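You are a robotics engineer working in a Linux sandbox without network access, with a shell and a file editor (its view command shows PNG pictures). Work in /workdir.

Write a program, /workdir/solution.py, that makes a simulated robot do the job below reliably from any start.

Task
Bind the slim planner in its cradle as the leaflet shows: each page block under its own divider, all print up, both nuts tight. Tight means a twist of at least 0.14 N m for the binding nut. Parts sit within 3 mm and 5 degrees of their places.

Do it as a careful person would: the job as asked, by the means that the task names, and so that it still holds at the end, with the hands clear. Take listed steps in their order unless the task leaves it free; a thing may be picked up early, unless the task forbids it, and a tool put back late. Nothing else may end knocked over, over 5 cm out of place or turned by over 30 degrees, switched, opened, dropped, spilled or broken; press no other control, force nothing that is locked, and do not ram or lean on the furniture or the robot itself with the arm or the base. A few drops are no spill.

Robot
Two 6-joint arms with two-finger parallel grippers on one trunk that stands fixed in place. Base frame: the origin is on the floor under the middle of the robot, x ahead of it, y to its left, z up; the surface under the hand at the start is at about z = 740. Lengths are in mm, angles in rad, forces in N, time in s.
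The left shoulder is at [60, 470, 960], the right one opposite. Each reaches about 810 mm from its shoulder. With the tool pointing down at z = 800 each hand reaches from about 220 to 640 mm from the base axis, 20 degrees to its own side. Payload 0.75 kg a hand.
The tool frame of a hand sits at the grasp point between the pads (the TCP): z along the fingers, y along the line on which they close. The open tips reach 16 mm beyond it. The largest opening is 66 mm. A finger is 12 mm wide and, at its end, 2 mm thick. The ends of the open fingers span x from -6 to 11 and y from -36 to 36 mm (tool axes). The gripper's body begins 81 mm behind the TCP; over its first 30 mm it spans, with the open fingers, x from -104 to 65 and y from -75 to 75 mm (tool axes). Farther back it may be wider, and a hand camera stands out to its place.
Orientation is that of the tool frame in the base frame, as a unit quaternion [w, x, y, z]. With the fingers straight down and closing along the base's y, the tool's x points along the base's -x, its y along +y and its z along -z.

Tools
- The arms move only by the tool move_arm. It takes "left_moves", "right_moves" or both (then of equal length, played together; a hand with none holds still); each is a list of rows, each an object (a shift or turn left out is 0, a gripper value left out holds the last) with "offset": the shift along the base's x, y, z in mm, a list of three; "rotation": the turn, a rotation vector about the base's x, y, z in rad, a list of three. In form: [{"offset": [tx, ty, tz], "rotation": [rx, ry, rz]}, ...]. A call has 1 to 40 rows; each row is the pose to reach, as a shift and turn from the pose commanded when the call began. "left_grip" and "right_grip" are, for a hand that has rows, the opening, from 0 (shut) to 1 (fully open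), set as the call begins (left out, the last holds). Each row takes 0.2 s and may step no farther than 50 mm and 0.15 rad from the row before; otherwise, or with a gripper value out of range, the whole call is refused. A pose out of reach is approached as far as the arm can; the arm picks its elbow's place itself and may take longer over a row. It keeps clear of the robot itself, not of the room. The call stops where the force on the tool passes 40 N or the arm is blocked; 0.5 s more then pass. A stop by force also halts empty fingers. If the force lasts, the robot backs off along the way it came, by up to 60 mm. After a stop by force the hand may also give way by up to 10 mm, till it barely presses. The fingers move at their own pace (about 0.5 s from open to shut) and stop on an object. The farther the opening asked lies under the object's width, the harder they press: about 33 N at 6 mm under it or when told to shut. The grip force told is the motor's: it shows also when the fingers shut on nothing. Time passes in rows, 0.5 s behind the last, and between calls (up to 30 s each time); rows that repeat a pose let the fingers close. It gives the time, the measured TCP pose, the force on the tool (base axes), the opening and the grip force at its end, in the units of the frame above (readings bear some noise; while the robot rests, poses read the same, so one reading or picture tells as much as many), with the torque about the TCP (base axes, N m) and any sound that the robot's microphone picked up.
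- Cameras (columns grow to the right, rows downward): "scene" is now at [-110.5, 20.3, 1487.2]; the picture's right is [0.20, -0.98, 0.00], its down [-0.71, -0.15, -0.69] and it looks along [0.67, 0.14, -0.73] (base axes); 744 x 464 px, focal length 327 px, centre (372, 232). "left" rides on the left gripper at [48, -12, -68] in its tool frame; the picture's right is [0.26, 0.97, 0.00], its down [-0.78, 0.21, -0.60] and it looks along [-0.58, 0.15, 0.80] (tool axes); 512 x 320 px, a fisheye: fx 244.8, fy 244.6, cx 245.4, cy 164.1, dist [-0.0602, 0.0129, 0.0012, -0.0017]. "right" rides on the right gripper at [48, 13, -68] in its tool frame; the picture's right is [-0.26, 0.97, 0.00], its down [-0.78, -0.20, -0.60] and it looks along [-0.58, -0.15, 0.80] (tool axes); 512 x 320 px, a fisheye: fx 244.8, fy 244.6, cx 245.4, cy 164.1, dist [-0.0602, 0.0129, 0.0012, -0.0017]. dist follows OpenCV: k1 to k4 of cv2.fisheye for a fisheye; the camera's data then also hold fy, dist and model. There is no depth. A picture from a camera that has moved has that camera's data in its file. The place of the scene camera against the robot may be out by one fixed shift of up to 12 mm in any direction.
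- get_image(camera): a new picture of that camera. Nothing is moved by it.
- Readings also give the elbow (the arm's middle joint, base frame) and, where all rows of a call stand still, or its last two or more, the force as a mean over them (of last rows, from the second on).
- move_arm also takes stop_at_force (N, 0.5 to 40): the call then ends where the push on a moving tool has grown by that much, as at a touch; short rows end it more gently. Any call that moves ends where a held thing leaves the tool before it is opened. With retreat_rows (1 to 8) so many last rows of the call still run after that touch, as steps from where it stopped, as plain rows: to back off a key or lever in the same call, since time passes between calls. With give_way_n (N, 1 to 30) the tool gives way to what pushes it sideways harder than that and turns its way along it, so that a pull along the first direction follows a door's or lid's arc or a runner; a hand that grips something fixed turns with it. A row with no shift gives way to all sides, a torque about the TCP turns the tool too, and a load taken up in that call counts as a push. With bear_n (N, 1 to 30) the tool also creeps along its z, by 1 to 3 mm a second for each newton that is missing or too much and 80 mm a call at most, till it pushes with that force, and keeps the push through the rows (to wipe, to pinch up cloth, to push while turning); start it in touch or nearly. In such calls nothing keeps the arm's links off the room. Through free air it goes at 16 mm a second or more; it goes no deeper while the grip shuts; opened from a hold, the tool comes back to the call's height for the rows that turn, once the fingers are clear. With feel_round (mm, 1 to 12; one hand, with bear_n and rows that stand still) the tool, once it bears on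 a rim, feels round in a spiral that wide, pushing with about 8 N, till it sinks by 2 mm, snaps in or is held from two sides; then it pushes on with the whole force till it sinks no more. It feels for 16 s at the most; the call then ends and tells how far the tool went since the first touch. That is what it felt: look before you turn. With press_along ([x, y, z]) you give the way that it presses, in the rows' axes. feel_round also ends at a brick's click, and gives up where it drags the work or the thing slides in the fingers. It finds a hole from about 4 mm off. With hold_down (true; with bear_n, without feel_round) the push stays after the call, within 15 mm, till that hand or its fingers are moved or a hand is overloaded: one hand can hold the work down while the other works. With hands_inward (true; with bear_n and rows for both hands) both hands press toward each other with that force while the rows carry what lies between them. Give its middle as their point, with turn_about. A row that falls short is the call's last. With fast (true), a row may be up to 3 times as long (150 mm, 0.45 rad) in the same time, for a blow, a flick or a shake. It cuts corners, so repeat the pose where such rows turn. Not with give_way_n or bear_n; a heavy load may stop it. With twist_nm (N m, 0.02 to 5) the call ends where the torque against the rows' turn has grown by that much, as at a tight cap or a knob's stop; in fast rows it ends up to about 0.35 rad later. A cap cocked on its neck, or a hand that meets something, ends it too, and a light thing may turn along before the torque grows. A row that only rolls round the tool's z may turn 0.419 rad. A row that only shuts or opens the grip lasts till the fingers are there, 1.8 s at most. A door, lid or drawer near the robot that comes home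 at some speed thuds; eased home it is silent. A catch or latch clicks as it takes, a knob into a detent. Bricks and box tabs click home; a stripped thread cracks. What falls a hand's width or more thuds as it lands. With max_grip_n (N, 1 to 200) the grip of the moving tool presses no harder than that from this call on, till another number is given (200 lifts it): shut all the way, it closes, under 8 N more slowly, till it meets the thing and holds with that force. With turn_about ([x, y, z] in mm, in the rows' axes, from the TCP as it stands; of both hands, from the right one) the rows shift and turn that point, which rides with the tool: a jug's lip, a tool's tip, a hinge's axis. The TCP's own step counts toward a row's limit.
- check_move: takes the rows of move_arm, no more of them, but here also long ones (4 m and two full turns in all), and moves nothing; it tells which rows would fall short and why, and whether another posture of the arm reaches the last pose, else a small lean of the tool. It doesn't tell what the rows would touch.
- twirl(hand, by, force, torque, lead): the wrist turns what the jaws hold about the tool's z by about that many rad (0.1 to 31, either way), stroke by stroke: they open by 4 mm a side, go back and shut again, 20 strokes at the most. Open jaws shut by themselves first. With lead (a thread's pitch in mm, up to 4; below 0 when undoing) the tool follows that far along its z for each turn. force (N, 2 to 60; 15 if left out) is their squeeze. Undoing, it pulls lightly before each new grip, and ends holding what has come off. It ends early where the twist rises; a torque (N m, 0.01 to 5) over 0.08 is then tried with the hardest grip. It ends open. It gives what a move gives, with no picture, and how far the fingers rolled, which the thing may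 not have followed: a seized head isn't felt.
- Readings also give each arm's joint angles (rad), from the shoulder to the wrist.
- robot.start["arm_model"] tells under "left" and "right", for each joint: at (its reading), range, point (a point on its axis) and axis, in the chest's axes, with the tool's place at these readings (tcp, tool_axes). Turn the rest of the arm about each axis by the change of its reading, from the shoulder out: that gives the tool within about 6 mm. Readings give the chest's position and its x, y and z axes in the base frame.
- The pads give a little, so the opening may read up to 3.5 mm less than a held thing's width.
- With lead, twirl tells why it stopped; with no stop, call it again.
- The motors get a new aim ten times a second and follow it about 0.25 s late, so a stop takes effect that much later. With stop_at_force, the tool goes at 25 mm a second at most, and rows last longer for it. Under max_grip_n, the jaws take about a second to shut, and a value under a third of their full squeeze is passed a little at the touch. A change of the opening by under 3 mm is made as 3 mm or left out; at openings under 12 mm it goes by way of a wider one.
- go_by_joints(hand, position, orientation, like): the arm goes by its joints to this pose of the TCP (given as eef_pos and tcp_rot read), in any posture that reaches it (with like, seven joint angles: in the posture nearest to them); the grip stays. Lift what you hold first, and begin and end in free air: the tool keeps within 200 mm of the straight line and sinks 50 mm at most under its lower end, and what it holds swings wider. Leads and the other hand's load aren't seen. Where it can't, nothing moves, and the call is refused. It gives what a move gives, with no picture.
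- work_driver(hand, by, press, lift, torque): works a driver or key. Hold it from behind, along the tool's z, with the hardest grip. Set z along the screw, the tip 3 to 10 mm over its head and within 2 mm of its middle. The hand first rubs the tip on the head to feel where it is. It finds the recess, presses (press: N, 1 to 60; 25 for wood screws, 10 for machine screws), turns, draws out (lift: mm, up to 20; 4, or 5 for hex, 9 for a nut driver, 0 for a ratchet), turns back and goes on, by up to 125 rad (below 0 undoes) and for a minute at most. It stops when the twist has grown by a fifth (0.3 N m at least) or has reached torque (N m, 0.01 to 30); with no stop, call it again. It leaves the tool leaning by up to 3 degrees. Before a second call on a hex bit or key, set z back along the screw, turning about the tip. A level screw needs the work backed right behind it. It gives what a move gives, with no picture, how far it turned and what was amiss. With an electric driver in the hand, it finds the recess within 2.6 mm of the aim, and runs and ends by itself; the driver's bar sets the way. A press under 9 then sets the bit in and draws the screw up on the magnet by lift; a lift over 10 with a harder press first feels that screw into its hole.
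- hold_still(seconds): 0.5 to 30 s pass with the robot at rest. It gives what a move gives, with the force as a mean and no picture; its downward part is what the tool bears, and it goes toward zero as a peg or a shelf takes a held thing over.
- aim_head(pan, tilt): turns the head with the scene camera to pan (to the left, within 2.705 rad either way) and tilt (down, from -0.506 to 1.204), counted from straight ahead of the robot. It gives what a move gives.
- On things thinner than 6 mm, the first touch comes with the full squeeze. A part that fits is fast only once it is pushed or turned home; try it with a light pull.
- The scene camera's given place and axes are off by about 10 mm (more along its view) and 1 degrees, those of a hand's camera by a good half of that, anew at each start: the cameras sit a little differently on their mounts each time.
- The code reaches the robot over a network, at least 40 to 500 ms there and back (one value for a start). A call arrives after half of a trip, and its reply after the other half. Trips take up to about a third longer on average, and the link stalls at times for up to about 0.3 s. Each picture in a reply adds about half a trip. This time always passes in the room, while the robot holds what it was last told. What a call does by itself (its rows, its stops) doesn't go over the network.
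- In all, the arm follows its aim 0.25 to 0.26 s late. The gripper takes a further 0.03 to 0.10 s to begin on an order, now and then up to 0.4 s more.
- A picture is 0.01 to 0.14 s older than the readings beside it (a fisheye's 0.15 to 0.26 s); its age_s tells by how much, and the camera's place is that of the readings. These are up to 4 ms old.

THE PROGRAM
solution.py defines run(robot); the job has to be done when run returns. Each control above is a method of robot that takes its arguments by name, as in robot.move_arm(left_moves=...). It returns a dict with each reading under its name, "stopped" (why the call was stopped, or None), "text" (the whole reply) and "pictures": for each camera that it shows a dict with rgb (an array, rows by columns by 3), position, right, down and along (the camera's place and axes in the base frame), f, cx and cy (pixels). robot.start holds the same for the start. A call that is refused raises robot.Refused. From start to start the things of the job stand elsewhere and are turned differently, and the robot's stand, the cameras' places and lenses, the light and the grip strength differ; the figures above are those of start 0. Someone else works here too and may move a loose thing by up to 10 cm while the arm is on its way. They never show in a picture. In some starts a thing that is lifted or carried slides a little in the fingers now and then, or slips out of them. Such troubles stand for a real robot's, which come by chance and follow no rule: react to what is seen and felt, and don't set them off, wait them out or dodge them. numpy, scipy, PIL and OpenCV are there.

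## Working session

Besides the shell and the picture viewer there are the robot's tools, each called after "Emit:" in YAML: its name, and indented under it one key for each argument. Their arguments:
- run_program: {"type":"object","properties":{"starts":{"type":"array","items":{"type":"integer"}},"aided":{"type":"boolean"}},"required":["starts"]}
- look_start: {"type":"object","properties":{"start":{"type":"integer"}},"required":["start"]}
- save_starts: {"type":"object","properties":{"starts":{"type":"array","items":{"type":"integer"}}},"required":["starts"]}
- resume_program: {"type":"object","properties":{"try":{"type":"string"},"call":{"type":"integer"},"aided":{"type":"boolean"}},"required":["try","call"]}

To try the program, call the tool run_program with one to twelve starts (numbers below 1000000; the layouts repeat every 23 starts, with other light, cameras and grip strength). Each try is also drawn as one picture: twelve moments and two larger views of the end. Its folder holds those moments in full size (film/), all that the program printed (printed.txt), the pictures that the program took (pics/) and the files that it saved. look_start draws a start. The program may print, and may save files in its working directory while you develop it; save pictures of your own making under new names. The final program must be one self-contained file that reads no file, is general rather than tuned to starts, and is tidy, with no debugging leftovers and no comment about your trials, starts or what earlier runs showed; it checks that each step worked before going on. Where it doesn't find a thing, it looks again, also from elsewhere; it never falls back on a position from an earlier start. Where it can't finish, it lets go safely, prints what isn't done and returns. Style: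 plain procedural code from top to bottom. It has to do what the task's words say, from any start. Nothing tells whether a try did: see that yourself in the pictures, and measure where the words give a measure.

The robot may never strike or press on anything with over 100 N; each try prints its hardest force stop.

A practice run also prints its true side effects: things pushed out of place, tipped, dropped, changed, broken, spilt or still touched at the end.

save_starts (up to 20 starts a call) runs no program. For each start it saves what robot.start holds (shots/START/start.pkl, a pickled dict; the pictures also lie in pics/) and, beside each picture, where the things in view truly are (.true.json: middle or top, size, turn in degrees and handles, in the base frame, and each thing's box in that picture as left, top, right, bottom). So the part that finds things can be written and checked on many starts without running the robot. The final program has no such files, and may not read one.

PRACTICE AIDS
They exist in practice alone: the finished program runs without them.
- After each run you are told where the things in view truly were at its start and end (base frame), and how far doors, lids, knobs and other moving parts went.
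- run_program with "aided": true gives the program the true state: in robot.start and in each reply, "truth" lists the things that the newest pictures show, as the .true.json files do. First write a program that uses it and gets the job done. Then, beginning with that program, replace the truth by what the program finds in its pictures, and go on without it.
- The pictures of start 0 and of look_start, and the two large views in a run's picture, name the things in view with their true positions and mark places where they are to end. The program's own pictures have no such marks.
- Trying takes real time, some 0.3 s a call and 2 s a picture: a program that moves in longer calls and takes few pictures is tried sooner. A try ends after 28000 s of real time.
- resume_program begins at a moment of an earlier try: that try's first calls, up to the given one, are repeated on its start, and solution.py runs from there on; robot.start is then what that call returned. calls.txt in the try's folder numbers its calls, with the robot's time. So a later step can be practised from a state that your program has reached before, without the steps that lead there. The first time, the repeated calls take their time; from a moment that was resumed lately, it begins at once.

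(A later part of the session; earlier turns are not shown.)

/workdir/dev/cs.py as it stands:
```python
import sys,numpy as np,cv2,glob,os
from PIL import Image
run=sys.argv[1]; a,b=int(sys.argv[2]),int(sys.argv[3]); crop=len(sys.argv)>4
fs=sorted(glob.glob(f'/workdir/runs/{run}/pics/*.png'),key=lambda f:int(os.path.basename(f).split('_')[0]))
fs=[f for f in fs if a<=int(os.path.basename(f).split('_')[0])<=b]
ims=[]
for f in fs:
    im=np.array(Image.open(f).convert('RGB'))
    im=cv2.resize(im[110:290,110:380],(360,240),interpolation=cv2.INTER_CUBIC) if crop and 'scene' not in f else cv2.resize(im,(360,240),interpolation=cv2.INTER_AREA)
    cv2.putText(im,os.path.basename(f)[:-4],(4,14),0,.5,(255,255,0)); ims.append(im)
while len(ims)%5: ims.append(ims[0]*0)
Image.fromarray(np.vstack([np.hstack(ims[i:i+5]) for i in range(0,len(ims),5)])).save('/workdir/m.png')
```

Emit:
run_program:
  starts: [115,122,123,124,125,126,127,128,129,130,131,132]

```text
start 115: the program ran to its end; ended at 1772 s after 1102 calls; force stops 0; side effects: none; picture: runs/057_start115/film.png
truly, at the start (base frame, mm): page block middle [480.0, -207.0, 760.0], turned -90.0 degrees; tab divider middle [480.0, 299.0, 758.0], turned -90.0 degrees; page block middle [622.0, 270.0, 760.0], turned 0.0 degrees; tab divider middle [480.0, -121.0, 758.0], turned -90.0 degrees; page block middle [480.0, 213.0, 760.0], turned -90.0 degrees; tab divider middle [480.0, -301.0, 758.0], turned -90.0 degrees; page block middle [622.0, 80.0, 760.0], turned 0.0 degrees; tab divider middle [480.0, 119.0, 758.0], turned -90.0 degrees; planner front cover middle [625.0, -110.0, 758.0], turned 0.0 degrees; binding nut middle [674.0, -305.0, 754.0], turned 144.0 degrees; binding nut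 middle [579.0, -237.0, 754.0], turned -172.0 degrees; planner back cover middle [485.0, 0.0, 788.0], turned -90.0 degrees; binding board middle [525.0, 0.0, 753.0], turned -90.0 degrees
truly, at the end (base frame, mm): page block middle [487.0, 2.0, 769.0], turned -91.0 degrees; tab divider middle [487.0, -2.0, 774.0], turned -90.0 degrees; page block middle [486.0, 3.0, 778.0], turned -90.0 degrees; tab divider middle [486.0, -1.0, 783.0], turned -90.0 degrees; page block middle [486.0, 3.0, 787.0], turned -90.0 degrees; tab divider middle [486.0, -2.0, 792.0], turned -90.0 degrees; page block middle [486.0, 2.0, 796.0], turned -90.0 degrees; tab divider middle [487.0, -2.0, 801.0], turned -90.0 degrees; planner front cover middle [486.0, -1.0, 803.0], turned -90.0 degrees; binding nut middle [436.0, 20.0, 810.0], turned 125.0 degrees; binding nut middle [536.0, 19.0, 810.0], turned -166.0 degrees; caddy middle [335.0, -730.0, 757.0], turned -90.0 degrees; burnisher middle [185.0, -690.0, 752.0], turned -86.0 degrees
The planner is bound.

start 122: the program ran to its end; ended at 2362 s after 1331 calls; force stops 0; side effects: none; picture: runs/057_start122/film.png
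truly, at the start (base frame, mm): page block middle [480.0, -207.0, 760.0], turned -90.0 degrees; tab divider middle [480.0, 299.0, 758.0], turned -90.0 degrees; page block middle [622.0, 270.0, 760.0], turned 0.0 degrees; tab divider middle [480.0, -121.0, 758.0], turned -90.0 degrees; page block middle [480.0, 213.0, 760.0], turned -90.0 degrees; tab divider middle [480.0, -301.0, 758.0], turned -90.0 degrees; page block middle [622.0, 80.0, 760.0], turned 0.0 degrees; tab divider middle [480.0, 119.0, 758.0], turned -90.0 degrees; planner front cover middle [625.0, -110.0, 758.0], turned 0.0 degrees; binding nut middle [594.0, -236.0, 754.0], turned -164.0 degrees; binding nut middle [584.0, -325.0, 754.0], turned 124.0 degrees; planner back cover middle [485.0, 0.0, 788.0], turned -90.0 degrees; binding board middle [525.0, 0.0, 753.0], turned -90.0 degrees
truly, at the end (base frame, mm): page block middle [489.0, 1.0, 769.0], turned -91.0 degrees; tab divider middle [489.0, -3.0, 774.0], turned -91.0 degrees; page block middle [488.0, 1.0, 778.0], turned -91.0 degrees; tab divider middle [489.0, -3.0, 783.0], turned -91.0 degrees; page block middle [488.0, 1.0, 787.0], turned -91.0 degrees; tab divider middle [489.0, -3.0, 792.0], turned -91.0 degrees; page block middle [488.0, 1.0, 796.0], turned -91.0 degrees; tab divider middle [488.0, -3.0, 801.0], turned -90.0 degrees; planner front cover middle [488.0, -2.0, 803.0], turned -90.0 degrees; binding nut middle [538.0, 18.0, 810.0], turned 108.0 degrees; binding nut middle [438.0, 18.0, 810.0], turned 72.0 degrees; caddy middle [335.0, -730.0, 757.0], turned -90.0 degrees; burnisher middle [185.0, -690.0, 752.0], turned -86.0 degrees
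Trying again: the left arm did not get through: stopped in row 6 (left hand): the held thing left the tool; the commanded pose is now the measured one.
Trying again: no hand reaches the blue divider.
The planner is bound.

start 123: the program ran to its end; ended at 1849 s after 1188 calls; force stops 0; side effects: none; picture: runs/057_start123/film.png
truly, at the start (base frame, mm): page block middle [480.0, -207.0, 760.0], turned -90.0 degrees; tab divider middle [480.0, 299.0, 758.0], turned -90.0 degrees; page block middle [622.0, 270.0, 760.0], turned 0.0 degrees; tab divider middle [480.0, -121.0, 758.0], turned -90.0 degrees; page block middle [480.0, 213.0, 760.0], turned -90.0 degrees; tab divider middle [480.0, -301.0, 758.0], turned -90.0 degrees; page block middle [622.0, 80.0, 760.0], turned 0.0 degrees; tab divider middle [480.0, 119.0, 758.0], turned -90.0 degrees; planner front cover middle [625.0, -110.0, 758.0], turned 0.0 degrees; binding nut middle [579.0, -235.0, 754.0], turned -85.0 degrees; binding nut middle [503.0, -372.0, 754.0], turned -102.0 degrees; planner back cover middle [485.0, 0.0, 788.0], turned -90.0 degrees; binding board middle [525.0, 0.0, 753.0], turned -90.0 degrees
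truly, at the end (base frame, mm): page block middle [486.0, 3.0, 769.0], turned -91.0 degrees; tab divider middle [486.0, -1.0, 774.0], turned -91.0 degrees; page block middle [486.0, 3.0, 778.0], turned -91.0 degrees; tab divider middle [486.0, -1.0, 783.0], turned -90.0 degrees; page block middle [485.0, 3.0, 787.0], turned -90.0 degrees; tab divider middle [486.0, -1.0, 792.0], turned -90.0 degrees; page block middle [486.0, 3.0, 796.0], turned -90.0 degrees; planner front cover middle [486.0, 0.0, 803.0], turned -90.0 degrees; binding nut middle [536.0, 20.0, 810.0], turned 157.0 degrees; binding nut middle [436.0, 21.0, 810.0], turned 149.0 degrees; caddy middle [335.0, -730.0, 757.0], turned -90.0 degrees; burnisher middle [185.0, -690.0, 752.0], turned -86.0 degrees
The planner is bound.

start 124: the program ran to its end; ended at 1852 s after 1279 calls; force stops 0; side effects: none; picture: runs/057_start124/film.png
truly, at the start (base frame, mm): page block middle [480.0, -207.0, 760.0], turned -90.0 degrees; tab divider middle [480.0, 299.0, 758.0], turned -90.0 degrees; page block middle [622.0, 270.0, 760.0], turned 0.0 degrees; tab divider middle [480.0, -121.0, 758.0], turned -90.0 degrees; page block middle [480.0, 213.0, 760.0], turned -90.0 degrees; tab divider middle [480.0, -301.0, 758.0], turned -90.0 degrees; page block middle [622.0, 80.0, 760.0], turned 0.0 degrees; tab divider middle [480.0, 119.0, 758.0], turned -90.0 degrees; planner front cover middle [625.0, -110.0, 758.0], turned 0.0 degrees; binding nut middle [645.0, -298.0, 754.0], turned 48.0 degrees; binding nut middle [528.0, -362.0, 754.0], turned -156.0 degrees; planner back cover middle [485.0, 0.0, 788.0], turned -90.0 degrees; binding board middle [525.0, 0.0,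 753.0], turned -90.0 degrees
truly, at the end (base frame, mm): page block middle [487.0, 2.0, 769.0], turned -91.0 degrees; tab divider middle [486.0, -2.0, 774.0], turned -91.0 degrees; page block middle [487.0, 2.0, 778.0], turned -91.0 degrees; tab divider middle [487.0, -2.0, 783.0], turned -91.0 degrees; page block middle [486.0, 2.0, 787.0], turned -91.0 degrees; tab divider middle [487.0, -2.0, 792.0], turned -91.0 degrees; page block middle [486.0, 2.0, 796.0], turned -91.0 degrees; tab divider middle [486.0, -2.0, 801.0], turned -91.0 degrees; planner front cover middle [485.0, -1.0, 803.0], turned -91.0 degrees; binding nut middle [436.0, 20.0, 810.0], turned 79.0 degrees; binding nut middle [536.0, 19.0, 810.0], turned -92.0 degrees; caddy middle [335.0, -730.0, 757.0], turned -90.0 degrees; burnisher middle [185.0, -690.0, 752.0], turned -86.0 degrees
The planner is bound.

start 125: the program ran to its end; ended at 572 s after 390 calls; force stops 0; side effects: none; picture: runs/057_start125/film.png
truly, at the start (base frame, mm): page block middle [480.0, -207.0, 760.0], turned -90.0 degrees; tab divider middle [480.0, 299.0, 758.0], turned -90.0 degrees; page block middle [622.0, 270.0, 760.0], turned 0.0 degrees; tab divider middle [480.0, -121.0, 758.0], turned -90.0 degrees; page block middle [480.0, 213.0, 760.0], turned -90.0 degrees; tab divider middle [480.0, -301.0, 758.0], turned -90.0 degrees; page block middle [622.0, 80.0, 760.0], turned 0.0 degrees; tab divider middle [480.0, 119.0, 758.0], turned -90.0 degrees; planner front cover middle [625.0, -110.0, 758.0], turned 0.0 degrees; binding nut middle [587.0, -226.0, 754.0], turned -59.0 degrees; binding nut middle [514.0, -360.0, 754.0], turned 106.0 degrees; planner back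 cover middle [485.0, 0.0, 788.0], turned -90.0 degrees; binding board middle [525.0, 0.0, 753.0], turned -90.0 degrees
truly, at the end (base frame, mm): page block middle [480.0, -207.0, 760.0], turned -90.0 degrees; tab divider middle [480.0, 299.0, 758.0], turned -90.0 degrees; page block middle [622.0, 270.0, 760.0], turned 0.0 degrees; tab divider middle [480.0, -121.0, 758.0], turned -90.0 degrees; page block middle [480.0, 213.0, 760.0], turned -90.0 degrees; tab divider middle [480.0, -301.0, 758.0], turned -90.0 degrees; page block middle [622.0, 80.0, 760.0], turned 0.0 degrees; tab divider middle [480.0, 119.0, 758.0], turned -90.0 degrees; planner front cover middle [625.0, -110.0, 758.0], turned 0.0 degrees; binding nut middle [587.0, -226.0, 754.0], turned -59.0 degrees; binding nut middle [514.0, -360.0, 754.0], turned 106.0 degrees; caddy middle [335.0, -730.0, 757.0], turned -90.0 degrees; burnisher middle [185.0, -690.0, 752.0], turned -86.0 degrees
Trying again: the back cover is not seen in its cradle.
Trying again: the back cover is not seen in its cradle.
Stopped: the back cover is not seen in its cradle. Not done: pink block, pink divider, yellow block, yellow divider, green block, green divider, blue block, blue divider, front cover, putting the nuts on, tightening the nuts.

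start 126: the program ran to its end; ended at 1835 s after 1142 calls; force stops 0; side effects: none; picture: runs/057_start126/film.png
truly, at the start (base frame, mm): page block middle [480.0, -207.0, 760.0], turned -90.0 degrees; tab divider middle [480.0, 299.0, 758.0], turned -90.0 degrees; page block middle [622.0, 270.0, 760.0], turned 0.0 degrees; tab divider middle [480.0, -121.0, 758.0], turned -90.0 degrees; page block middle [480.0, 213.0, 760.0], turned -90.0 degrees; tab divider middle [480.0, -301.0, 758.0], turned -90.0 degrees; page block middle [622.0, 80.0, 760.0], turned 0.0 degrees; tab divider middle [480.0, 119.0, 758.0], turned -90.0 degrees; planner front cover middle [625.0, -110.0, 758.0], turned 0.0 degrees; binding nut middle [466.0, -395.0, 745.0], turned -78.0 degrees; binding nut middle [588.0, -394.0, 745.0], turned 9.0 degrees; planner back cover middle [485.0, 0.0, 788.0], turned -90.0 degrees; binding board middle [525.0, 0.0, 753.0], turned -90.0 degrees
truly, at the end (base frame, mm): page block middle [495.0, -6.0, 769.0], turned -91.0 degrees; tab divider middle [495.0, -10.0, 774.0], turned -91.0 degrees; page block middle [496.0, -6.0, 778.0], turned -91.0 degrees; tab divider middle [495.0, -10.0, 783.0], turned -91.0 degrees; page block middle [496.0, -6.0, 787.0], turned -91.0 degrees; tab divider middle [495.0, -10.0, 792.0], turned -91.0 degrees; page block middle [495.0, -6.0, 796.0], turned -91.0 degrees; tab divider middle [496.0, -10.0, 801.0], turned -90.0 degrees; planner front cover middle [495.0, -9.0, 803.0], turned -90.0 degrees; binding nut middle [445.0, 12.0, 810.0], turned 152.0 degrees; binding nut middle [545.0, 11.0, 810.0], turned -68.0 degrees; caddy middle [335.0, -730.0, 757.0], turned -90.0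 degrees; burnisher middle [185.0, -690.0, 752.0], turned -86.0 degrees
Trying again: the left arm did not get through: stopped in row 4 (left hand): the held thing left the tool; the commanded pose is now the measured one.
Trying again: a post is not to be seen.
The planner is bound.

start 127: the program ran to its end; ended at 1778 s after 1096 calls; force stops 0; side effects: none; picture: runs/057_start127/film.png
truly, at the start (base frame, mm): page block middle [480.0, -206.0, 760.0], turned -90.0 degrees; tab divider middle [480.0, 300.0, 758.0], turned -90.0 degrees; page block middle [621.0, 270.0, 760.0], turned 0.0 degrees; tab divider middle [480.0, -120.0, 758.0], turned -90.0 degrees; page block middle [480.0, 214.0, 760.0], turned -90.0 degrees; tab divider middle [480.0, -300.0, 758.0], turned -90.0 degrees; page block middle [621.0, 80.0, 760.0], turned 0.0 degrees; tab divider middle [480.0, 120.0, 758.0], turned -90.0 degrees; planner front cover middle [625.0, -110.0, 758.0], turned 0.0 degrees; binding nut middle [600.0, -395.0, 745.0], turned 58.0 degrees; binding nut middle [502.0, -374.0, 754.0], turned -118.0 degrees; planner back cover middle [485.0, 0.0, 788.0], turned -90.0 degrees; binding board middle [525.0, 0.0, 753.0], turned -90.0 degrees; planner leaflet middle [797.0, -34.0, 873.0], turned -88.0 degrees
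truly, at the end (base frame, mm): page block middle [485.0, 4.0, 769.0], turned -91.0 degrees; tab divider middle [485.0, 0.0, 774.0], turned -90.0 degrees; page block middle [484.0, 5.0, 778.0], turned -90.0 degrees; tab divider middle [485.0, 1.0, 783.0], turned -90.0 degrees; page block middle [485.0, 5.0, 787.0], turned -90.0 degrees; tab divider middle [485.0, 1.0, 792.0], turned -90.0 degrees; page block middle [485.0, 5.0, 796.0], turned -90.0 degrees; tab divider middle [485.0, 1.0, 801.0], turned -90.0 degrees; planner front cover middle [484.0, 1.0, 803.0], turned -90.0 degrees; binding nut middle [535.0, 21.0, 810.0], turned -37.0 degrees; binding nut middle [435.0, 22.0, 810.0], turned -27.0 degrees; caddy middle [335.0, -730.0, 757.0], turned -90.0 degrees; burnisher middle [185.0, -690.0, 752.0], turned -86.0 degrees
The planner is bound.

start 128: the program ran to its end; ended at 2136 s after 1166 calls; force stops 0; side effects: none; picture: runs/057_start128/film.png
truly, at the start (base frame, mm): page block middle [480.0, -207.0, 760.0], turned -90.0 degrees; tab divider middle [480.0, 299.0, 758.0], turned -90.0 degrees; page block middle [622.0, 270.0, 760.0], turned 0.0 degrees; tab divider middle [480.0, -121.0, 758.0], turned -90.0 degrees; page block middle [480.0, 213.0, 760.0], turned -90.0 degrees; tab divider middle [480.0, -301.0, 758.0], turned -90.0 degrees; page block middle [622.0, 80.0, 760.0], turned 0.0 degrees; tab divider middle [480.0, 119.0, 758.0], turned -90.0 degrees; planner front cover middle [625.0, -110.0, 758.0], turned 0.0 degrees; binding nut middle [686.0, -229.0, 749.0], turned 90.0 degrees; binding nut middle [474.0, -364.0, 754.0], turned -173.0 degrees; planner back cover middle [485.0, 0.0, 788.0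], turned -90.0 degrees; binding board middle [525.0, 0.0, 753.0], turned -90.0 degrees; planner leaflet middle [800.0, 26.0, 873.0], turned -86.0 degrees
truly, at the end (base frame, mm): page block middle [486.0, 4.0, 769.0], turned -91.0 degrees; tab divider middle [486.0, 0.0, 774.0], turned -91.0 degrees; page block middle [486.0, 4.0, 778.0], turned -90.0 degrees; tab divider middle [486.0, 0.0, 783.0], turned -90.0 degrees; page block middle [486.0, 4.0, 787.0], turned -90.0 degrees; tab divider middle [486.0, 0.0, 792.0], turned -90.0 degrees; page block middle [485.0, 4.0, 796.0], turned -90.0 degrees; tab divider middle [486.0, 0.0, 801.0], turned -90.0 degrees; planner front cover middle [486.0, 1.0, 803.0], turned -90.0 degrees; binding nut middle [436.0, 21.0, 810.0], turned -21.0 degrees; binding nut middle [536.0, 21.0, 810.0], turned -91.0 degrees; caddy middle [335.0, -730.0, 757.0], turned -90.0 degrees; burnisher middle [185.0, -690.0, 752.0], turned -86.0 degrees
The planner is bound.

start 129: the program ran to its end; ended at 1812 s after 1110 calls; force stops 0; side effects: none; picture: runs/057_start129/film.png
truly, at the start (base frame, mm): page block middle [480.0, -207.0, 760.0], turned -90.0 degrees; tab divider middle [480.0, 299.0, 758.0], turned -90.0 degrees; page block middle [622.0, 270.0, 760.0], turned 0.0 degrees; tab divider middle [480.0, -121.0, 758.0], turned -90.0 degrees; page block middle [480.0, 213.0, 760.0], turned -90.0 degrees; tab divider middle [480.0, -301.0, 758.0], turned -90.0 degrees; page block middle [622.0, 80.0, 760.0], turned 0.0 degrees; tab divider middle [480.0, 119.0, 758.0], turned -90.0 degrees; planner front cover middle [625.0, -110.0, 758.0], turned 0.0 degrees; binding nut middle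 [624.0, -370.0, 754.0], turned 63.0 degrees; binding nut middle [578.0, -393.0, 745.0], turned -103.0 degrees; planner back cover middle [485.0, 0.0, 788.0], turned -90.0 degrees; binding board middle [525.0, 0.0, 753.0], turned -90.0 degrees
truly, at the end (base frame, mm): page block middle [485.0, 3.0, 769.0], turned -91.0 degrees; tab divider middle [485.0, -1.0, 774.0], turned -91.0 degrees; page block middle [486.0, 4.0, 778.0], turned -91.0 degrees; tab divider middle [485.0, 0.0, 783.0], turned -91.0 degrees; page block middle [485.0, 4.0, 787.0], turned -91.0 degrees; tab divider middle [485.0, 0.0, 792.0], turned -91.0 degrees; page block middle [485.0, 4.0, 796.0], turned -90.0 degrees; tab divider middle [485.0, 0.0, 801.0], turned -90.0 degrees; planner front cover middle [485.0, 0.0, 803.0], turned -90.0 degrees; binding nut middle [535.0, 21.0, 810.0], turned 76.0 degrees; binding nut middle [435.0, 21.0, 810.0], turned 171.0 degrees; caddy middle [335.0, -730.0, 757.0], turned -90.0 degrees; burnisher middle [185.0, -690.0, 752.0], turned -86.0 degrees
The planner is bound.

start 130: the program ran to its end; ended at 646 s after 390 calls; force stops 0; side effects: none; picture: runs/057_start130/film.png
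truly, at the start (base frame, mm): page block middle [480.0, -207.0, 760.0], turned -90.0 degrees; tab divider middle [480.0, 299.0, 758.0], turned -90.0 degrees; page block middle [622.0, 270.0, 760.0], turned 0.0 degrees; tab divider middle [480.0, -121.0, 758.0], turned -90.0 degrees; page block middle [480.0, 213.0, 760.0], turned -90.0 degrees; tab divider middle [480.0, -301.0, 758.0], turned -90.0 degrees; page block middle [622.0, 80.0, 760.0], turned 0.0 degrees; tab divider middle [480.0, 119.0, 758.0], turned -90.0 degrees; planner front cover middle [625.0, -110.0, 758.0], turned 0.0 degrees; binding nut middle [641.0, -285.0, 754.0], turned 50.0 degrees; binding nut middle [481.0, -392.0, 749.0], turned 1.0 degrees; planner back cover middle [485.0, 0.0, 788.0], turned -90.0 degrees; binding board middle [525.0, 0.0, 753.0], turned -90.0 degrees
truly, at the end (base frame, mm): page block middle [480.0, -207.0, 760.0], turned -90.0 degrees; tab divider middle [480.0, 299.0, 758.0], turned -90.0 degrees; page block middle [622.0, 270.0, 760.0], turned 0.0 degrees; tab divider middle [480.0, -121.0, 758.0], turned -90.0 degrees; page block middle [480.0, 213.0, 760.0], turned -90.0 degrees; tab divider middle [480.0, -301.0, 758.0], turned -90.0 degrees; page block middle [622.0, 80.0, 760.0], turned 0.0 degrees; tab divider middle [480.0, 119.0, 758.0], turned -90.0 degrees; planner front cover middle [625.0, -110.0, 758.0], turned 0.0 degrees; binding nut middle [641.0, -285.0, 754.0], turned 50.0 degrees; binding nut middle [481.0, -392.0, 749.0], turned 1.0 degrees; caddy middle [335.0, -730.0, 757.0], turned -90.0 degrees; burnisher middle [185.0, -690.0, 752.0], turned -86.0 degrees
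Trying again: the back cover is not seen in its cradle.
Trying again: the back cover is not seen in its cradle.
Stopped: the back cover is not seen in its cradle. Not done: pink block, pink divider, yellow block, yellow divider, green block, green divider, blue block, blue divider, front cover, putting the nuts on, tightening the nuts.

start 131: the program ran to its end; ended at 1032 s after 789 calls; force stops 0; side effects: none; picture: runs/057_start131/film.png
truly, at the start (base frame, mm): page block middle [480.0, -207.0, 760.0], turned -90.0 degrees; tab divider middle [480.0, 299.0, 758.0], turned -90.0 degrees; page block middle [622.0, 270.0, 760.0], turned 0.0 degrees; tab divider middle [480.0, -121.0, 758.0], turned -90.0 degrees; page block middle [480.0, 213.0, 760.0], turned -90.0 degrees; tab divider middle [480.0, -301.0, 758.0], turned -90.0 degrees; page block middle [622.0, 80.0, 760.0], turned 0.0 degrees; tab divider middle [480.0, 119.0, 758.0], turned -90.0 degrees; planner front cover middle [625.0, -110.0, 758.0], turned 0.0 degrees; binding nut middle [517.0, -365.0, 754.0], turned -26.0 degrees; binding nut middle [590.0, -321.0, 754.0], turned 114.0 degrees; planner back cover middle [485.0, 0.0, 788.0], turned -90.0 degrees; binding board middle [525.0, 0.0, 753.0], turned -90.0 degrees
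truly, at the end (base frame, mm): page block middle [485.0, 3.0, 769.0], turned -90.0 degrees; tab divider middle [486.0, -1.0, 774.0], turned -90.0 degrees; page block middle [485.0, 3.0, 778.0], turned -90.0 degrees; tab divider middle [485.0, 0.0, 782.0], turned -90.0 degrees; page block middle [486.0, 2.0, 787.0], turned -90.0 degrees; tab divider middle [485.0, 0.0, 791.0], turned -90.0 degrees; page block middle [485.0, 3.0, 796.0], turned -90.0 degrees; tab divider middle [484.0, -1.0, 800.0], turned -90.0 degrees; planner front cover middle [625.0, -110.0, 758.0], turned 0.0 degrees; binding nut middle [517.0, -365.0, 754.0], turned -26.0 degrees; binding nut middle [590.0, -321.0, 754.0], turned 114.0 degrees; caddy middle [335.0, -730.0, 757.0], turned -90.0 degrees; burnisher middle [185.0, -690.0, 752.0], turned -86.0 degrees
Trying again: no hand reaches the front cover.
Trying again: no hand reaches the front cover.
Trying again: no hand reaches the front cover.
Trying again: no hand reaches the front cover.
Trying again: no hand reaches the front cover.
Trying again: no hand reaches the front cover.
Trying again: no hand reaches the front cover.
Trying again: no hand reaches the front cover.
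Trying again: no hand reaches the front cover.
Trying again: no hand reaches the front cover.
Trying again: no hand reaches the front cover.
Trying again: no hand reaches the front cover.
Stopped: the front cover could not be put on the posts. Not done: front cover, putting the nuts on, tightening the nuts.

start 132: the program ran to its end; ended at 1929 s after 1115 calls; force stops 0; side effects: none; picture: runs/057_start132/film.png
truly, at the start (base frame, mm): page block middle [480.0, -207.0, 760.0], turned -90.0 degrees; tab divider middle [480.0, 299.0, 758.0], turned -90.0 degrees; page block middle [622.0, 270.0, 760.0], turned 0.0 degrees; tab divider middle [480.0, -121.0, 758.0], turned -90.0 degrees; page block middle [480.0, 213.0, 760.0], turned -90.0 degrees; tab divider middle [480.0, -301.0, 758.0], turned -90.0 degrees; page block middle [622.0, 80.0, 760.0], turned 0.0 degrees; tab divider middle [480.0, 119.0, 758.0], turned -90.0 degrees; planner front cover middle [625.0, -110.0, 758.0], turned 0.0 degrees; binding nut middle [603.0, -240.0, 754.0], turned -130.0 degrees; binding nut middle [581.0, -368.0, 754.0], turned 169.0 degrees; planner back cover middle [485.0, 0.0, 788.0], turned -90.0 degrees; binding board middle [525.0, 0.0, 753.0], turned -90.0 degrees
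truly, at the end (base frame, mm): page block middle [486.0, 1.0, 769.0], turned -91.0 degrees; tab divider middle [487.0, -3.0, 774.0], turned -91.0 degrees; page block middle [486.0, 1.0, 778.0], turned -91.0 degrees; tab divider middle [487.0, -2.0, 783.0], turned -91.0 degrees; page block middle [486.0, 1.0, 787.0], turned -90.0 degrees; tab divider middle [487.0, -3.0, 792.0], turned -90.0 degrees; page block middle [486.0, 1.0, 796.0], turned -90.0 degrees; tab divider middle [487.0, -3.0, 801.0], turned -90.0 degrees; planner front cover middle [486.0, -2.0, 803.0], turned -90.0 degrees; binding nut middle [537.0, 18.0, 810.0], turned 162.0 degrees; binding nut middle [437.0, 19.0, 810.0], turned 87.0 degrees; caddy middle [335.0, -730.0, 757.0], turned -90.0 degrees; burnisher middle [185.0, -690.0, 752.0], turned -86.0 degrees
The planner is bound.
```

```bash
cd /workdir; ls runs/057_start125/pics | grep png | sort -n | head -50 | tr '\n' ' '; python3 dev/cs.py 057_start125 0 140; cp m.png m1.png; python3 dev/cs.py 057_start130 0 140; cp m.png m2.png; python3 dev/cs.py 057_start131 560 640; cp m.png m3.png; cat src/d_setup.py | sed -n 5,135p; sed -n 150,266p src/e_sheets.py; sed -n 380,416p src/e_sheets.py
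```

```text
000_left.png 000_right.png 000_scene.png 004_scene.png 009_left.png 012_left.png 016_left.png 022_left.png 026_left.png 029_left.png 033_left.png 037_left.png 040_left.png 044_left.png 047_left.png 051_left.png 055_left.png 058_left.png 062_left.png 066_left.png 069_left.png 075_right.png 079_right.png 082_right.png 089_right.png 092_right.png 096_right.png 099_right.png 103_right.png 106_right.png 110_right.png 113_right.png 117_right.png 120_right.png 124_right.png 127_right.png 131_right.png 134_right.png 141_left.png 147_left.png 157_scene.png 161_left.png 164_left.png 168_left.png 174_left.png 177_left.png 180_left.png 183_left.png 187_left.png 190_left.png TABLE_Z, MAT_Z, SHEET_Z = 740.0, 749.0, 762.0
MAT_LENGTH, MAT_WIDTH, BOARD_RIM = 750.0, 290.0, 5.0
TRAVEL_Z = 875.0
LOOSE = [10, 10, 10, 0.1, 0.1, 0.1]


def resting_pose(arm):
    return shift(390, 420 * arm.side, 950) @ turn('z', 0.4 * arm.side) @ leaning(0.2)


def overview(robot, pan=0.0, tilt_down=0.85):
    """A view from the head."""
    robot.aim_head(pan=pan, tilt=tilt_down)
    picture = robot.get_image(camera='scene')['pictures']['scene']
    camera = shift(*picture['position'])
    camera[:3, :3] = Rotation.from_matrix(np.c_[picture['right'], picture['down'], picture['along']]).as_matrix()
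    return make_view(picture, camera)


def find_board(view):
    """The binding board's mat, as the largest dark patch that the table surrounds."""
    x, y = np.meshgrid(np.arange(240, 900, 2.0), np.arange(-560, 560, 2.0), indexing='ij')
    places = np.stack([x, y, 0 * x + MAT_Z], axis=-1)
    light = sample(view.rgb[..., 0] + view.rgb[..., 1], project(view, apply(inverse(view.camera), places)))
    for share in (0.55, 0.47, 0.4, 0.33, 0.65):
        dark = cv2.morphologyEx(np.uint8(light < share * np.percentile(light, 70)), cv2.MORPH_OPEN, np.ones((3, 3)))
        count, labels = cv2.connectedComponents(dark, connectivity=4)
        sizes = np.bincount(labels.ravel(), minlength=count)
        sizes[np.r_[0, labels[0], labels[-1], labels[:, 0], labels[:, -1]]] = 0
        middle, size, angle = cv2.minAreaRect(np.float32(places[labels == sizes.argmax()][:, :2]))
        if np.abs(np.sort(size) - [MAT_WIDTH, MAT_LENGTH]).max() < 35:
            pose = shift(*middle, MAT_Z) @ turn('z', np.radians(angle if size[0] > size[1] else angle + 90))
            return SimpleNamespace(pose=pose, length=MAT_LENGTH, width=MAT_WIDTH)
    return None


def find_layout(robot, sheets):
    """Gives the board and sets the sheets' rough poses, from the head's camera."""
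    for pan, tilt_down in ((0, 0.85), (0.15, 0.75), (-0.15, 0.95), (0, 0.7)):
        view = overview(robot, pan, tilt_down)
        board, found = find_board(view), []
        for sheet in sheets if board else []:
            sheet.pose, score = search(view, sheet, at_height(board.pose, SHEET_Z), 420, np.pi, lambda places: covers(
                board, places, 25) & ~np.any([covers(other, places) for other in found], axis=0))
            if score > 0.3:
                found.append(sheet)
        if len(found) == len(sheets):
            return board
    raise Trouble('the board with all its sheets is not to be seen')


def study_fingers(arm):
    """Looks at the fingers against the bare table, to learn how the camera sits."""
    for x, y in ((290, 330), (300, 450), (280, 240)):
        travel(arm, shift(x, y * arm.side, 840) @ turn('z', np.pi) @ leaning(0.43))
        views = []
        for opening in (28, 46, FULL_OPENING):
            set_grip(arm, opening)
            views.append(look(arm))
        if fit_mount(arm, views):
            return
    raise Trouble(f'the {arm.name} camera does not show its fingers')


def reachable(arm, tool, spare=0.12):
    """The pose, shifted toward the shoulder or from it as far as it takes to be within reach; or None."""
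    inward, distances = (arm.shoulder - tool[:3, 3]) * [1, 1, 0], sorted(range(-120, 240, 3), key=abs)
    poses = (shift(*inward * distance / np.linalg.norm(inward)) @ tool for distance in distances)
    return next((pose for pose in poses if in_reach(arm, pose, spare)), None)


def bearing(arm, pose):
    """The direction from the shoulder to a pose."""
    return np.arctan2(*(pose[:3, 3] - arm.shoulder)[1::-1])


def viewpoint(arm, pose, pitch, roll, yaw):
    """A tool pose whose camera stands over a place, or as near to that as the arm reaches."""
    tool = turn('z', bearing(arm, pose) + arm.side * yaw) @ leaning(pitch, arm.side * roll)
    return reachable(arm, at_height(shift(*pose[:3, 3] - (tool @ arm.mount)[:3, 3] * 0.7) @ tool, TRAVEL_Z - 10))


def survey(arm, sheets):
    """Views of the sheets on this arm's side, with the wrist held in varied ways."""
    near = sorted(sheets, key=lambda sheet: np.linalg.norm(sheet.pose[:3, 3] - arm.shoulder))[:7]
    near.sort(key=lambda sheet: -arm.side * sheet.pose[1, 3])
    holds = [(0.55, 0.1, 0.6), (0.15, -0.15, 0.5), (0.4, 0.2, 1.0), (0.55, -0.2, 0.5), (0.25, 0.1, 1.2)]
    views = []
    for sheet, hold in zip(near + near[::-1], itertools.cycle(holds)):
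        tool = viewpoint(arm, sheet.pose, *hold)
        if tool is not None:
            travel(arm, tool)
            views.append(look(arm))
    return views


def learn_from(views, arms, sheets):
    """Finds the sheets in the survey's views and calibrates on them; tells whether that worked."""
    for reach, sigma in ((60, LOOSE), (24, LOOSE), (10, np.multiply(LOOSE, 0.3))):
        sightings = [(view, sheet, sight(view, sheet, sheet.pose, reach, 0.15, sigma)) for view in views
                     for sheet in sheets if np.linalg.norm((sheet.pose[:3, 3] - view.camera[:3, 3])[:2]) < 160]
        sightings = [sighting for sighting in sightings if sighting[2]]
        for sheet in sheets:
            if any(seen is sheet and not same_way(fit.pose, sheet.pose) for _, seen, fit in sightings):
                sheet.pose = sheet.pose @ turn('z', np.pi)
        sightings = [(view, sheet, fit) for view, sheet, fit in sightings if same_way(fit.pose, sheet.pose)]
        errors = calibrate(arms, sheets, sightings)
        if DEBUG: DEBUG(sightings, errors)
    fewest = min(sum(view.arm is arm for view, _, _ in sightings) for arm in arms)
    return fewest >= 8 and np.median(np.abs(errors)) < 1.5
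DEBUG = None


def get_ready(work):
    """Finds the board and the sheets, and calibrates both arms on them."""
    sheets, views = leaflet_order(), []
    for arm in work.arms:
        jump(arm, shift(330, 400 * arm.side, 950) @ turn('z', np.pi) @ leaning(0))
    work.board = find_layout(work.robot, sheets)
    for arm in work.arms:
        study_fingers(arm)
        travel(arm, at_height(tool_pose(arm), 920))
        views += survey(arm, sheets)
        travel(arm, resting_pose(arm))
    rough = np.mean([sheet.pose[:3, 3] for sheet in sheets], axis=0)
    if not learn_from(views, work.arms, sheets):
        raise Trouble('the arms could not be calibrated')
    work.head_fix = shift(*(np.mean([sheet.pose[:3, 3] for sheet in sheets], axis=0) - rough))
    work.board.pose = work.head_fix @ work.board.pose
    work.back, work.loose = sheets[0], sheets[1:]
    work.rests = [sheet.pose @ shift(z=-sheet.thickness) for sheet in work.loose]
LYING = [6, 6, 2, 0.003, 0.003, 0.1]
IN_HAND = [4, 1.5, 3, 0.03, 0.08, 0.02]
IN_CRADLE = [4, 4, 1, 0.002, 0.002, 0.05]
SHEET_GRIP_N, END_GRIP_N, BLOCKED_N = 14, 32, 5.5
LEEWAY, TIGHT_PLAY = 20.0, 6.0
TRIES = 12


def seat(work, sheet, planner):
    """Where the sheet belongs on top of the stack, with the back cover at the pose planner."""
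    on_posts = shift(*work.back.holes[0] - sheet.holes[0] + [0, 0, sheet.thickness])
    return planner @ on_posts @ inverse(work.back.pose) @ stack_top(work)


def edge_grips(sheet, room):
    """Ways to take a sheet by its long edges, the best first, as the tool's pose in the sheet's axes.

    The fingertips can go down by room mm from its face."""
    options = itertools.product((1, -1), (6, 13, -4, -14, -24, -34, -44, -52, -60, 24, 36), (0.52, 0.58, 0.35, 0.15),
                                (0, 0.04, -0.04, 0.08, -0.08, 0.12, -0.12, 0.16, -0.16))
    grips = []
    for way, x, pitch, roll in sorted(options, key=lambda o: abs(o[1] - 4) + 40 * abs(o[2] - 0.52) + 300 * abs(o[3])):
        depth = min(max(sheet.thickness + 2.5, 5.5) + 25 * abs(roll),
                    max(room - 2 - 33 * abs(roll), sheet.thickness * (roll == 0)))
        on_tab = sheet.tab is not None and -14 - TAB_LENGTH / 2 < x - way * sheet.tab < 10 + TAB_LENGTH / 2
        if not on_tab and (roll == 0 or depth - 26 * abs(roll) > 3.2):
            fingertips = turn('z', np.pi * (way < 0)) @ shift(x, 0, -depth) @ leaning(pitch, roll)
            grips.append(fingertips @ shift(*-FINGER_TIP))
    return grips


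def face_grips(sheet):
    """Ways to pinch a leaning sheet by its faces, over one of its long edges."""
    options = itertools.product((0, 0.3, -0.3, 0.6, -0.6), (0, 15, -15), (0, np.pi), (0, np.pi))
    return [turn('z', edge) @ shift(x, sheet.width / 2 - 16, -sheet.thickness / 2) @ turn('z', slant)
            @ turn('x', np.pi / 2) @ turn('z', way) @ shift(*-FINGER_TIP) for slant, x, edge, way in options]


def by_faces(grip):
    return abs(grip[2, 1]) > 0.7


def opening_for(sheet, grip):
    return sheet.thickness + 20 if by_faces(grip) else FULL_OPENING


def ways_to_take(work, sheet, pose, squeeze=0):
    """The arms and grips with which the sheet can be taken at this pose.

    With squeeze, the fingers are barely open, and the other sheets and the planner count as so many mm narrower."""
    things = [box(thing.pose @ shift(z=-min(squeeze, 3)), thing.length, thing.width - squeeze) if thing.width > 45
              else thing for thing in obstacles(work, sheet)]
    arms = sorted(work.arms, key=lambda arm: np.linalg.norm(pose[:3, 3] - arm.shoulder))
    face, on_sheet = upper_face(sheet, pose)
    top = pose @ on_sheet
    grips = [on_sheet @ grip for grip in edge_grips(face, top[2, 3] - floor_at(work, top[:3, 3]))]
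    for grip in grips * int(abs(top[2, 1]) < 0.5) + face_grips(sheet) * int(abs(top[2, 1]) > 0.3 and not squeeze):
        opening = sheet.width + TIGHT_PLAY if squeeze else opening_for(sheet, grip)
        for arm in arms:
            if in_reach(arm, pose @ grip, 0.04) and is_clear(pose @ grip, opening, things):
                yield arm, grip


def suits_posts(work, arm, sheet, grip, most_roll=0.03):
    """Whether a sheet in this grip can be put over the posts."""
    tool = seat(work, sheet, work.back.pose) @ grip
    return (abs(grip[2, 1]) < most_roll and abs(apply(grip, FINGER_TIP)[0]) < 26 and grip[0, 0] > 0.82
            and grip[2, 2] < 0 and in_reach(arm, tool, 0.08) and in_reach(arm, at_height(tool, TRAVEL_Z), 0.08))


def free_rests(work, sheet):
    """The poses in which the sheet could lie on rests that nothing else takes up, and be bound from there."""
    others = [thing for thing in work.loose + work.nuts if thing is not sheet]
    poses = [rest @ turn('z', angle) @ shift(z=sheet.thickness) for rest in work.rests for angle in (0, np.pi)
             if not any(covers(box(rest, 200, 100), thing.pose[:3, 3]) for thing in others)]
    return [pose for pose in poses if np.linalg.norm(pose[:3, 3] - sheet.pose[:3, 3]) > 1 and any(
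        suits_posts(work, arm, sheet, grip) for arm, grip in itertools.islice(ways_to_take(work, sheet, pose), 12))]


def stances(sheet, slope):
    """The poses, in the axes of a lying sheet, in which it stands on an edge at this slope, ready to tip over flat."""
    if slope == 0:
        return [np.eye(4)]
    poses = []
    for side in (1, -1):
        end = shift(side * sheet.length / 2, 0, -sheet.thickness)
        edge = shift(0, side * sheet.width / 2, -sheet.thickness)
        poses.append(end @ turn('y', side * slope) @ inverse(end))
        poses.append(shift(0, -7 * side) @ edge @ turn('x', -side * slope) @ inverse(edge))
    return poses


def plan_move(work, sheet):
    """How to move a sheet next, or None if no grip does.

    Gives the arm and the grip; and if the sheet cannot go straight to the posts, a rest and the stance to let go in.
    This is also how a sheet that lies print down is turned over."""
    ways = []
    for squeeze in (0, 10, 20, 30):
        ways = ways or list(ways_to_take(work, sheet, sheet.pose, squeeze))
    for arm, grip in ways:
        if suits_posts(work, arm, sheet, grip):
            return SimpleNamespace(arm=arm, grip=grip, rest=None)
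    straight, things = free_rests(work, sheet), obstacles(work, sheet)
    for skew, slope in itertools.product((0, 0.25, -0.25, 0.5, -0.5), (0, 0.65, 0.8, 0.95, 1.1)):
        rests, poses = [rest @ turn('z', skew) for rest in straight], stances(sheet, slope)
        for arm, grip in ways:
            plans = [SimpleNamespace(arm=arm, grip=grip, rest=rest, stance=stance, tool=rest @ stance @ grip)
                     for stance in poses if (stance @ grip)[2, 2] < 0.08 for rest in rests]
            plans = [plan for plan in plans
                     if in_reach(arm, plan.tool) and is_clear(plan.tool, opening_for(sheet, grip), things)]
            if plans:
                start = joints_for(arm, sheet.pose @ grip)
                return min(plans, key=lambda plan: np.abs(joints_for(arm, plan.tool) - start).sum())
    return None




def approach(work, sheet):
    """Brings an open hand just over the sheet, wherever that lies now. Gives the plan for moving it."""
    for count in range(6):
        plan = plan_move(work, sheet)
        if plan is None or (by_faces(plan.grip) and count == 0):
            if count > 0:
                draw_nearer(work, sheet)
            relocate(work, sheet)
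            continue
        arm, grip = plan.arm, plan.grip
        if abs(arm.opening - opening_for(sheet, grip)) > 2:
            open_hand(arm, opening_for(sheet, grip))
        hover(work, arm, over_grip(sheet, grip, 45))
        if by_faces(grip):
            return plan
        for height in (14, None):
            view = look(arm)
            fit = see_lying(view, sheet, sheet.pose @ upper_face(sheet, sheet.pose)[1], 24, 0.3)
            if fit is None:
                relocate(work, sheet)
                break
            moved, sheet.pose = np.linalg.norm(gap(fit.pose, sheet.pose) * [1, 1, 1, 80, 80, 80]) > 10, fit.pose
            note_nuts(work, view)
            if moved or not is_clear(sheet.pose @ grip, FULL_OPENING, work.nuts):
                break
            if height is None:
                if not is_clear(sheet.pose @ grip, FULL_OPENING, obstacles(work, sheet)):
                    open_hand(arm, sheet.width + TIGHT_PLAY)
                return plan
            above = reachable(arm, over_grip(sheet, grip, height), 0)
            travel(arm, above)
            settle(arm, above, (1.2, 4, 0.02, 0.02))
    raise Trouble(f'the {sheet.name} does not come within a grip')
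```

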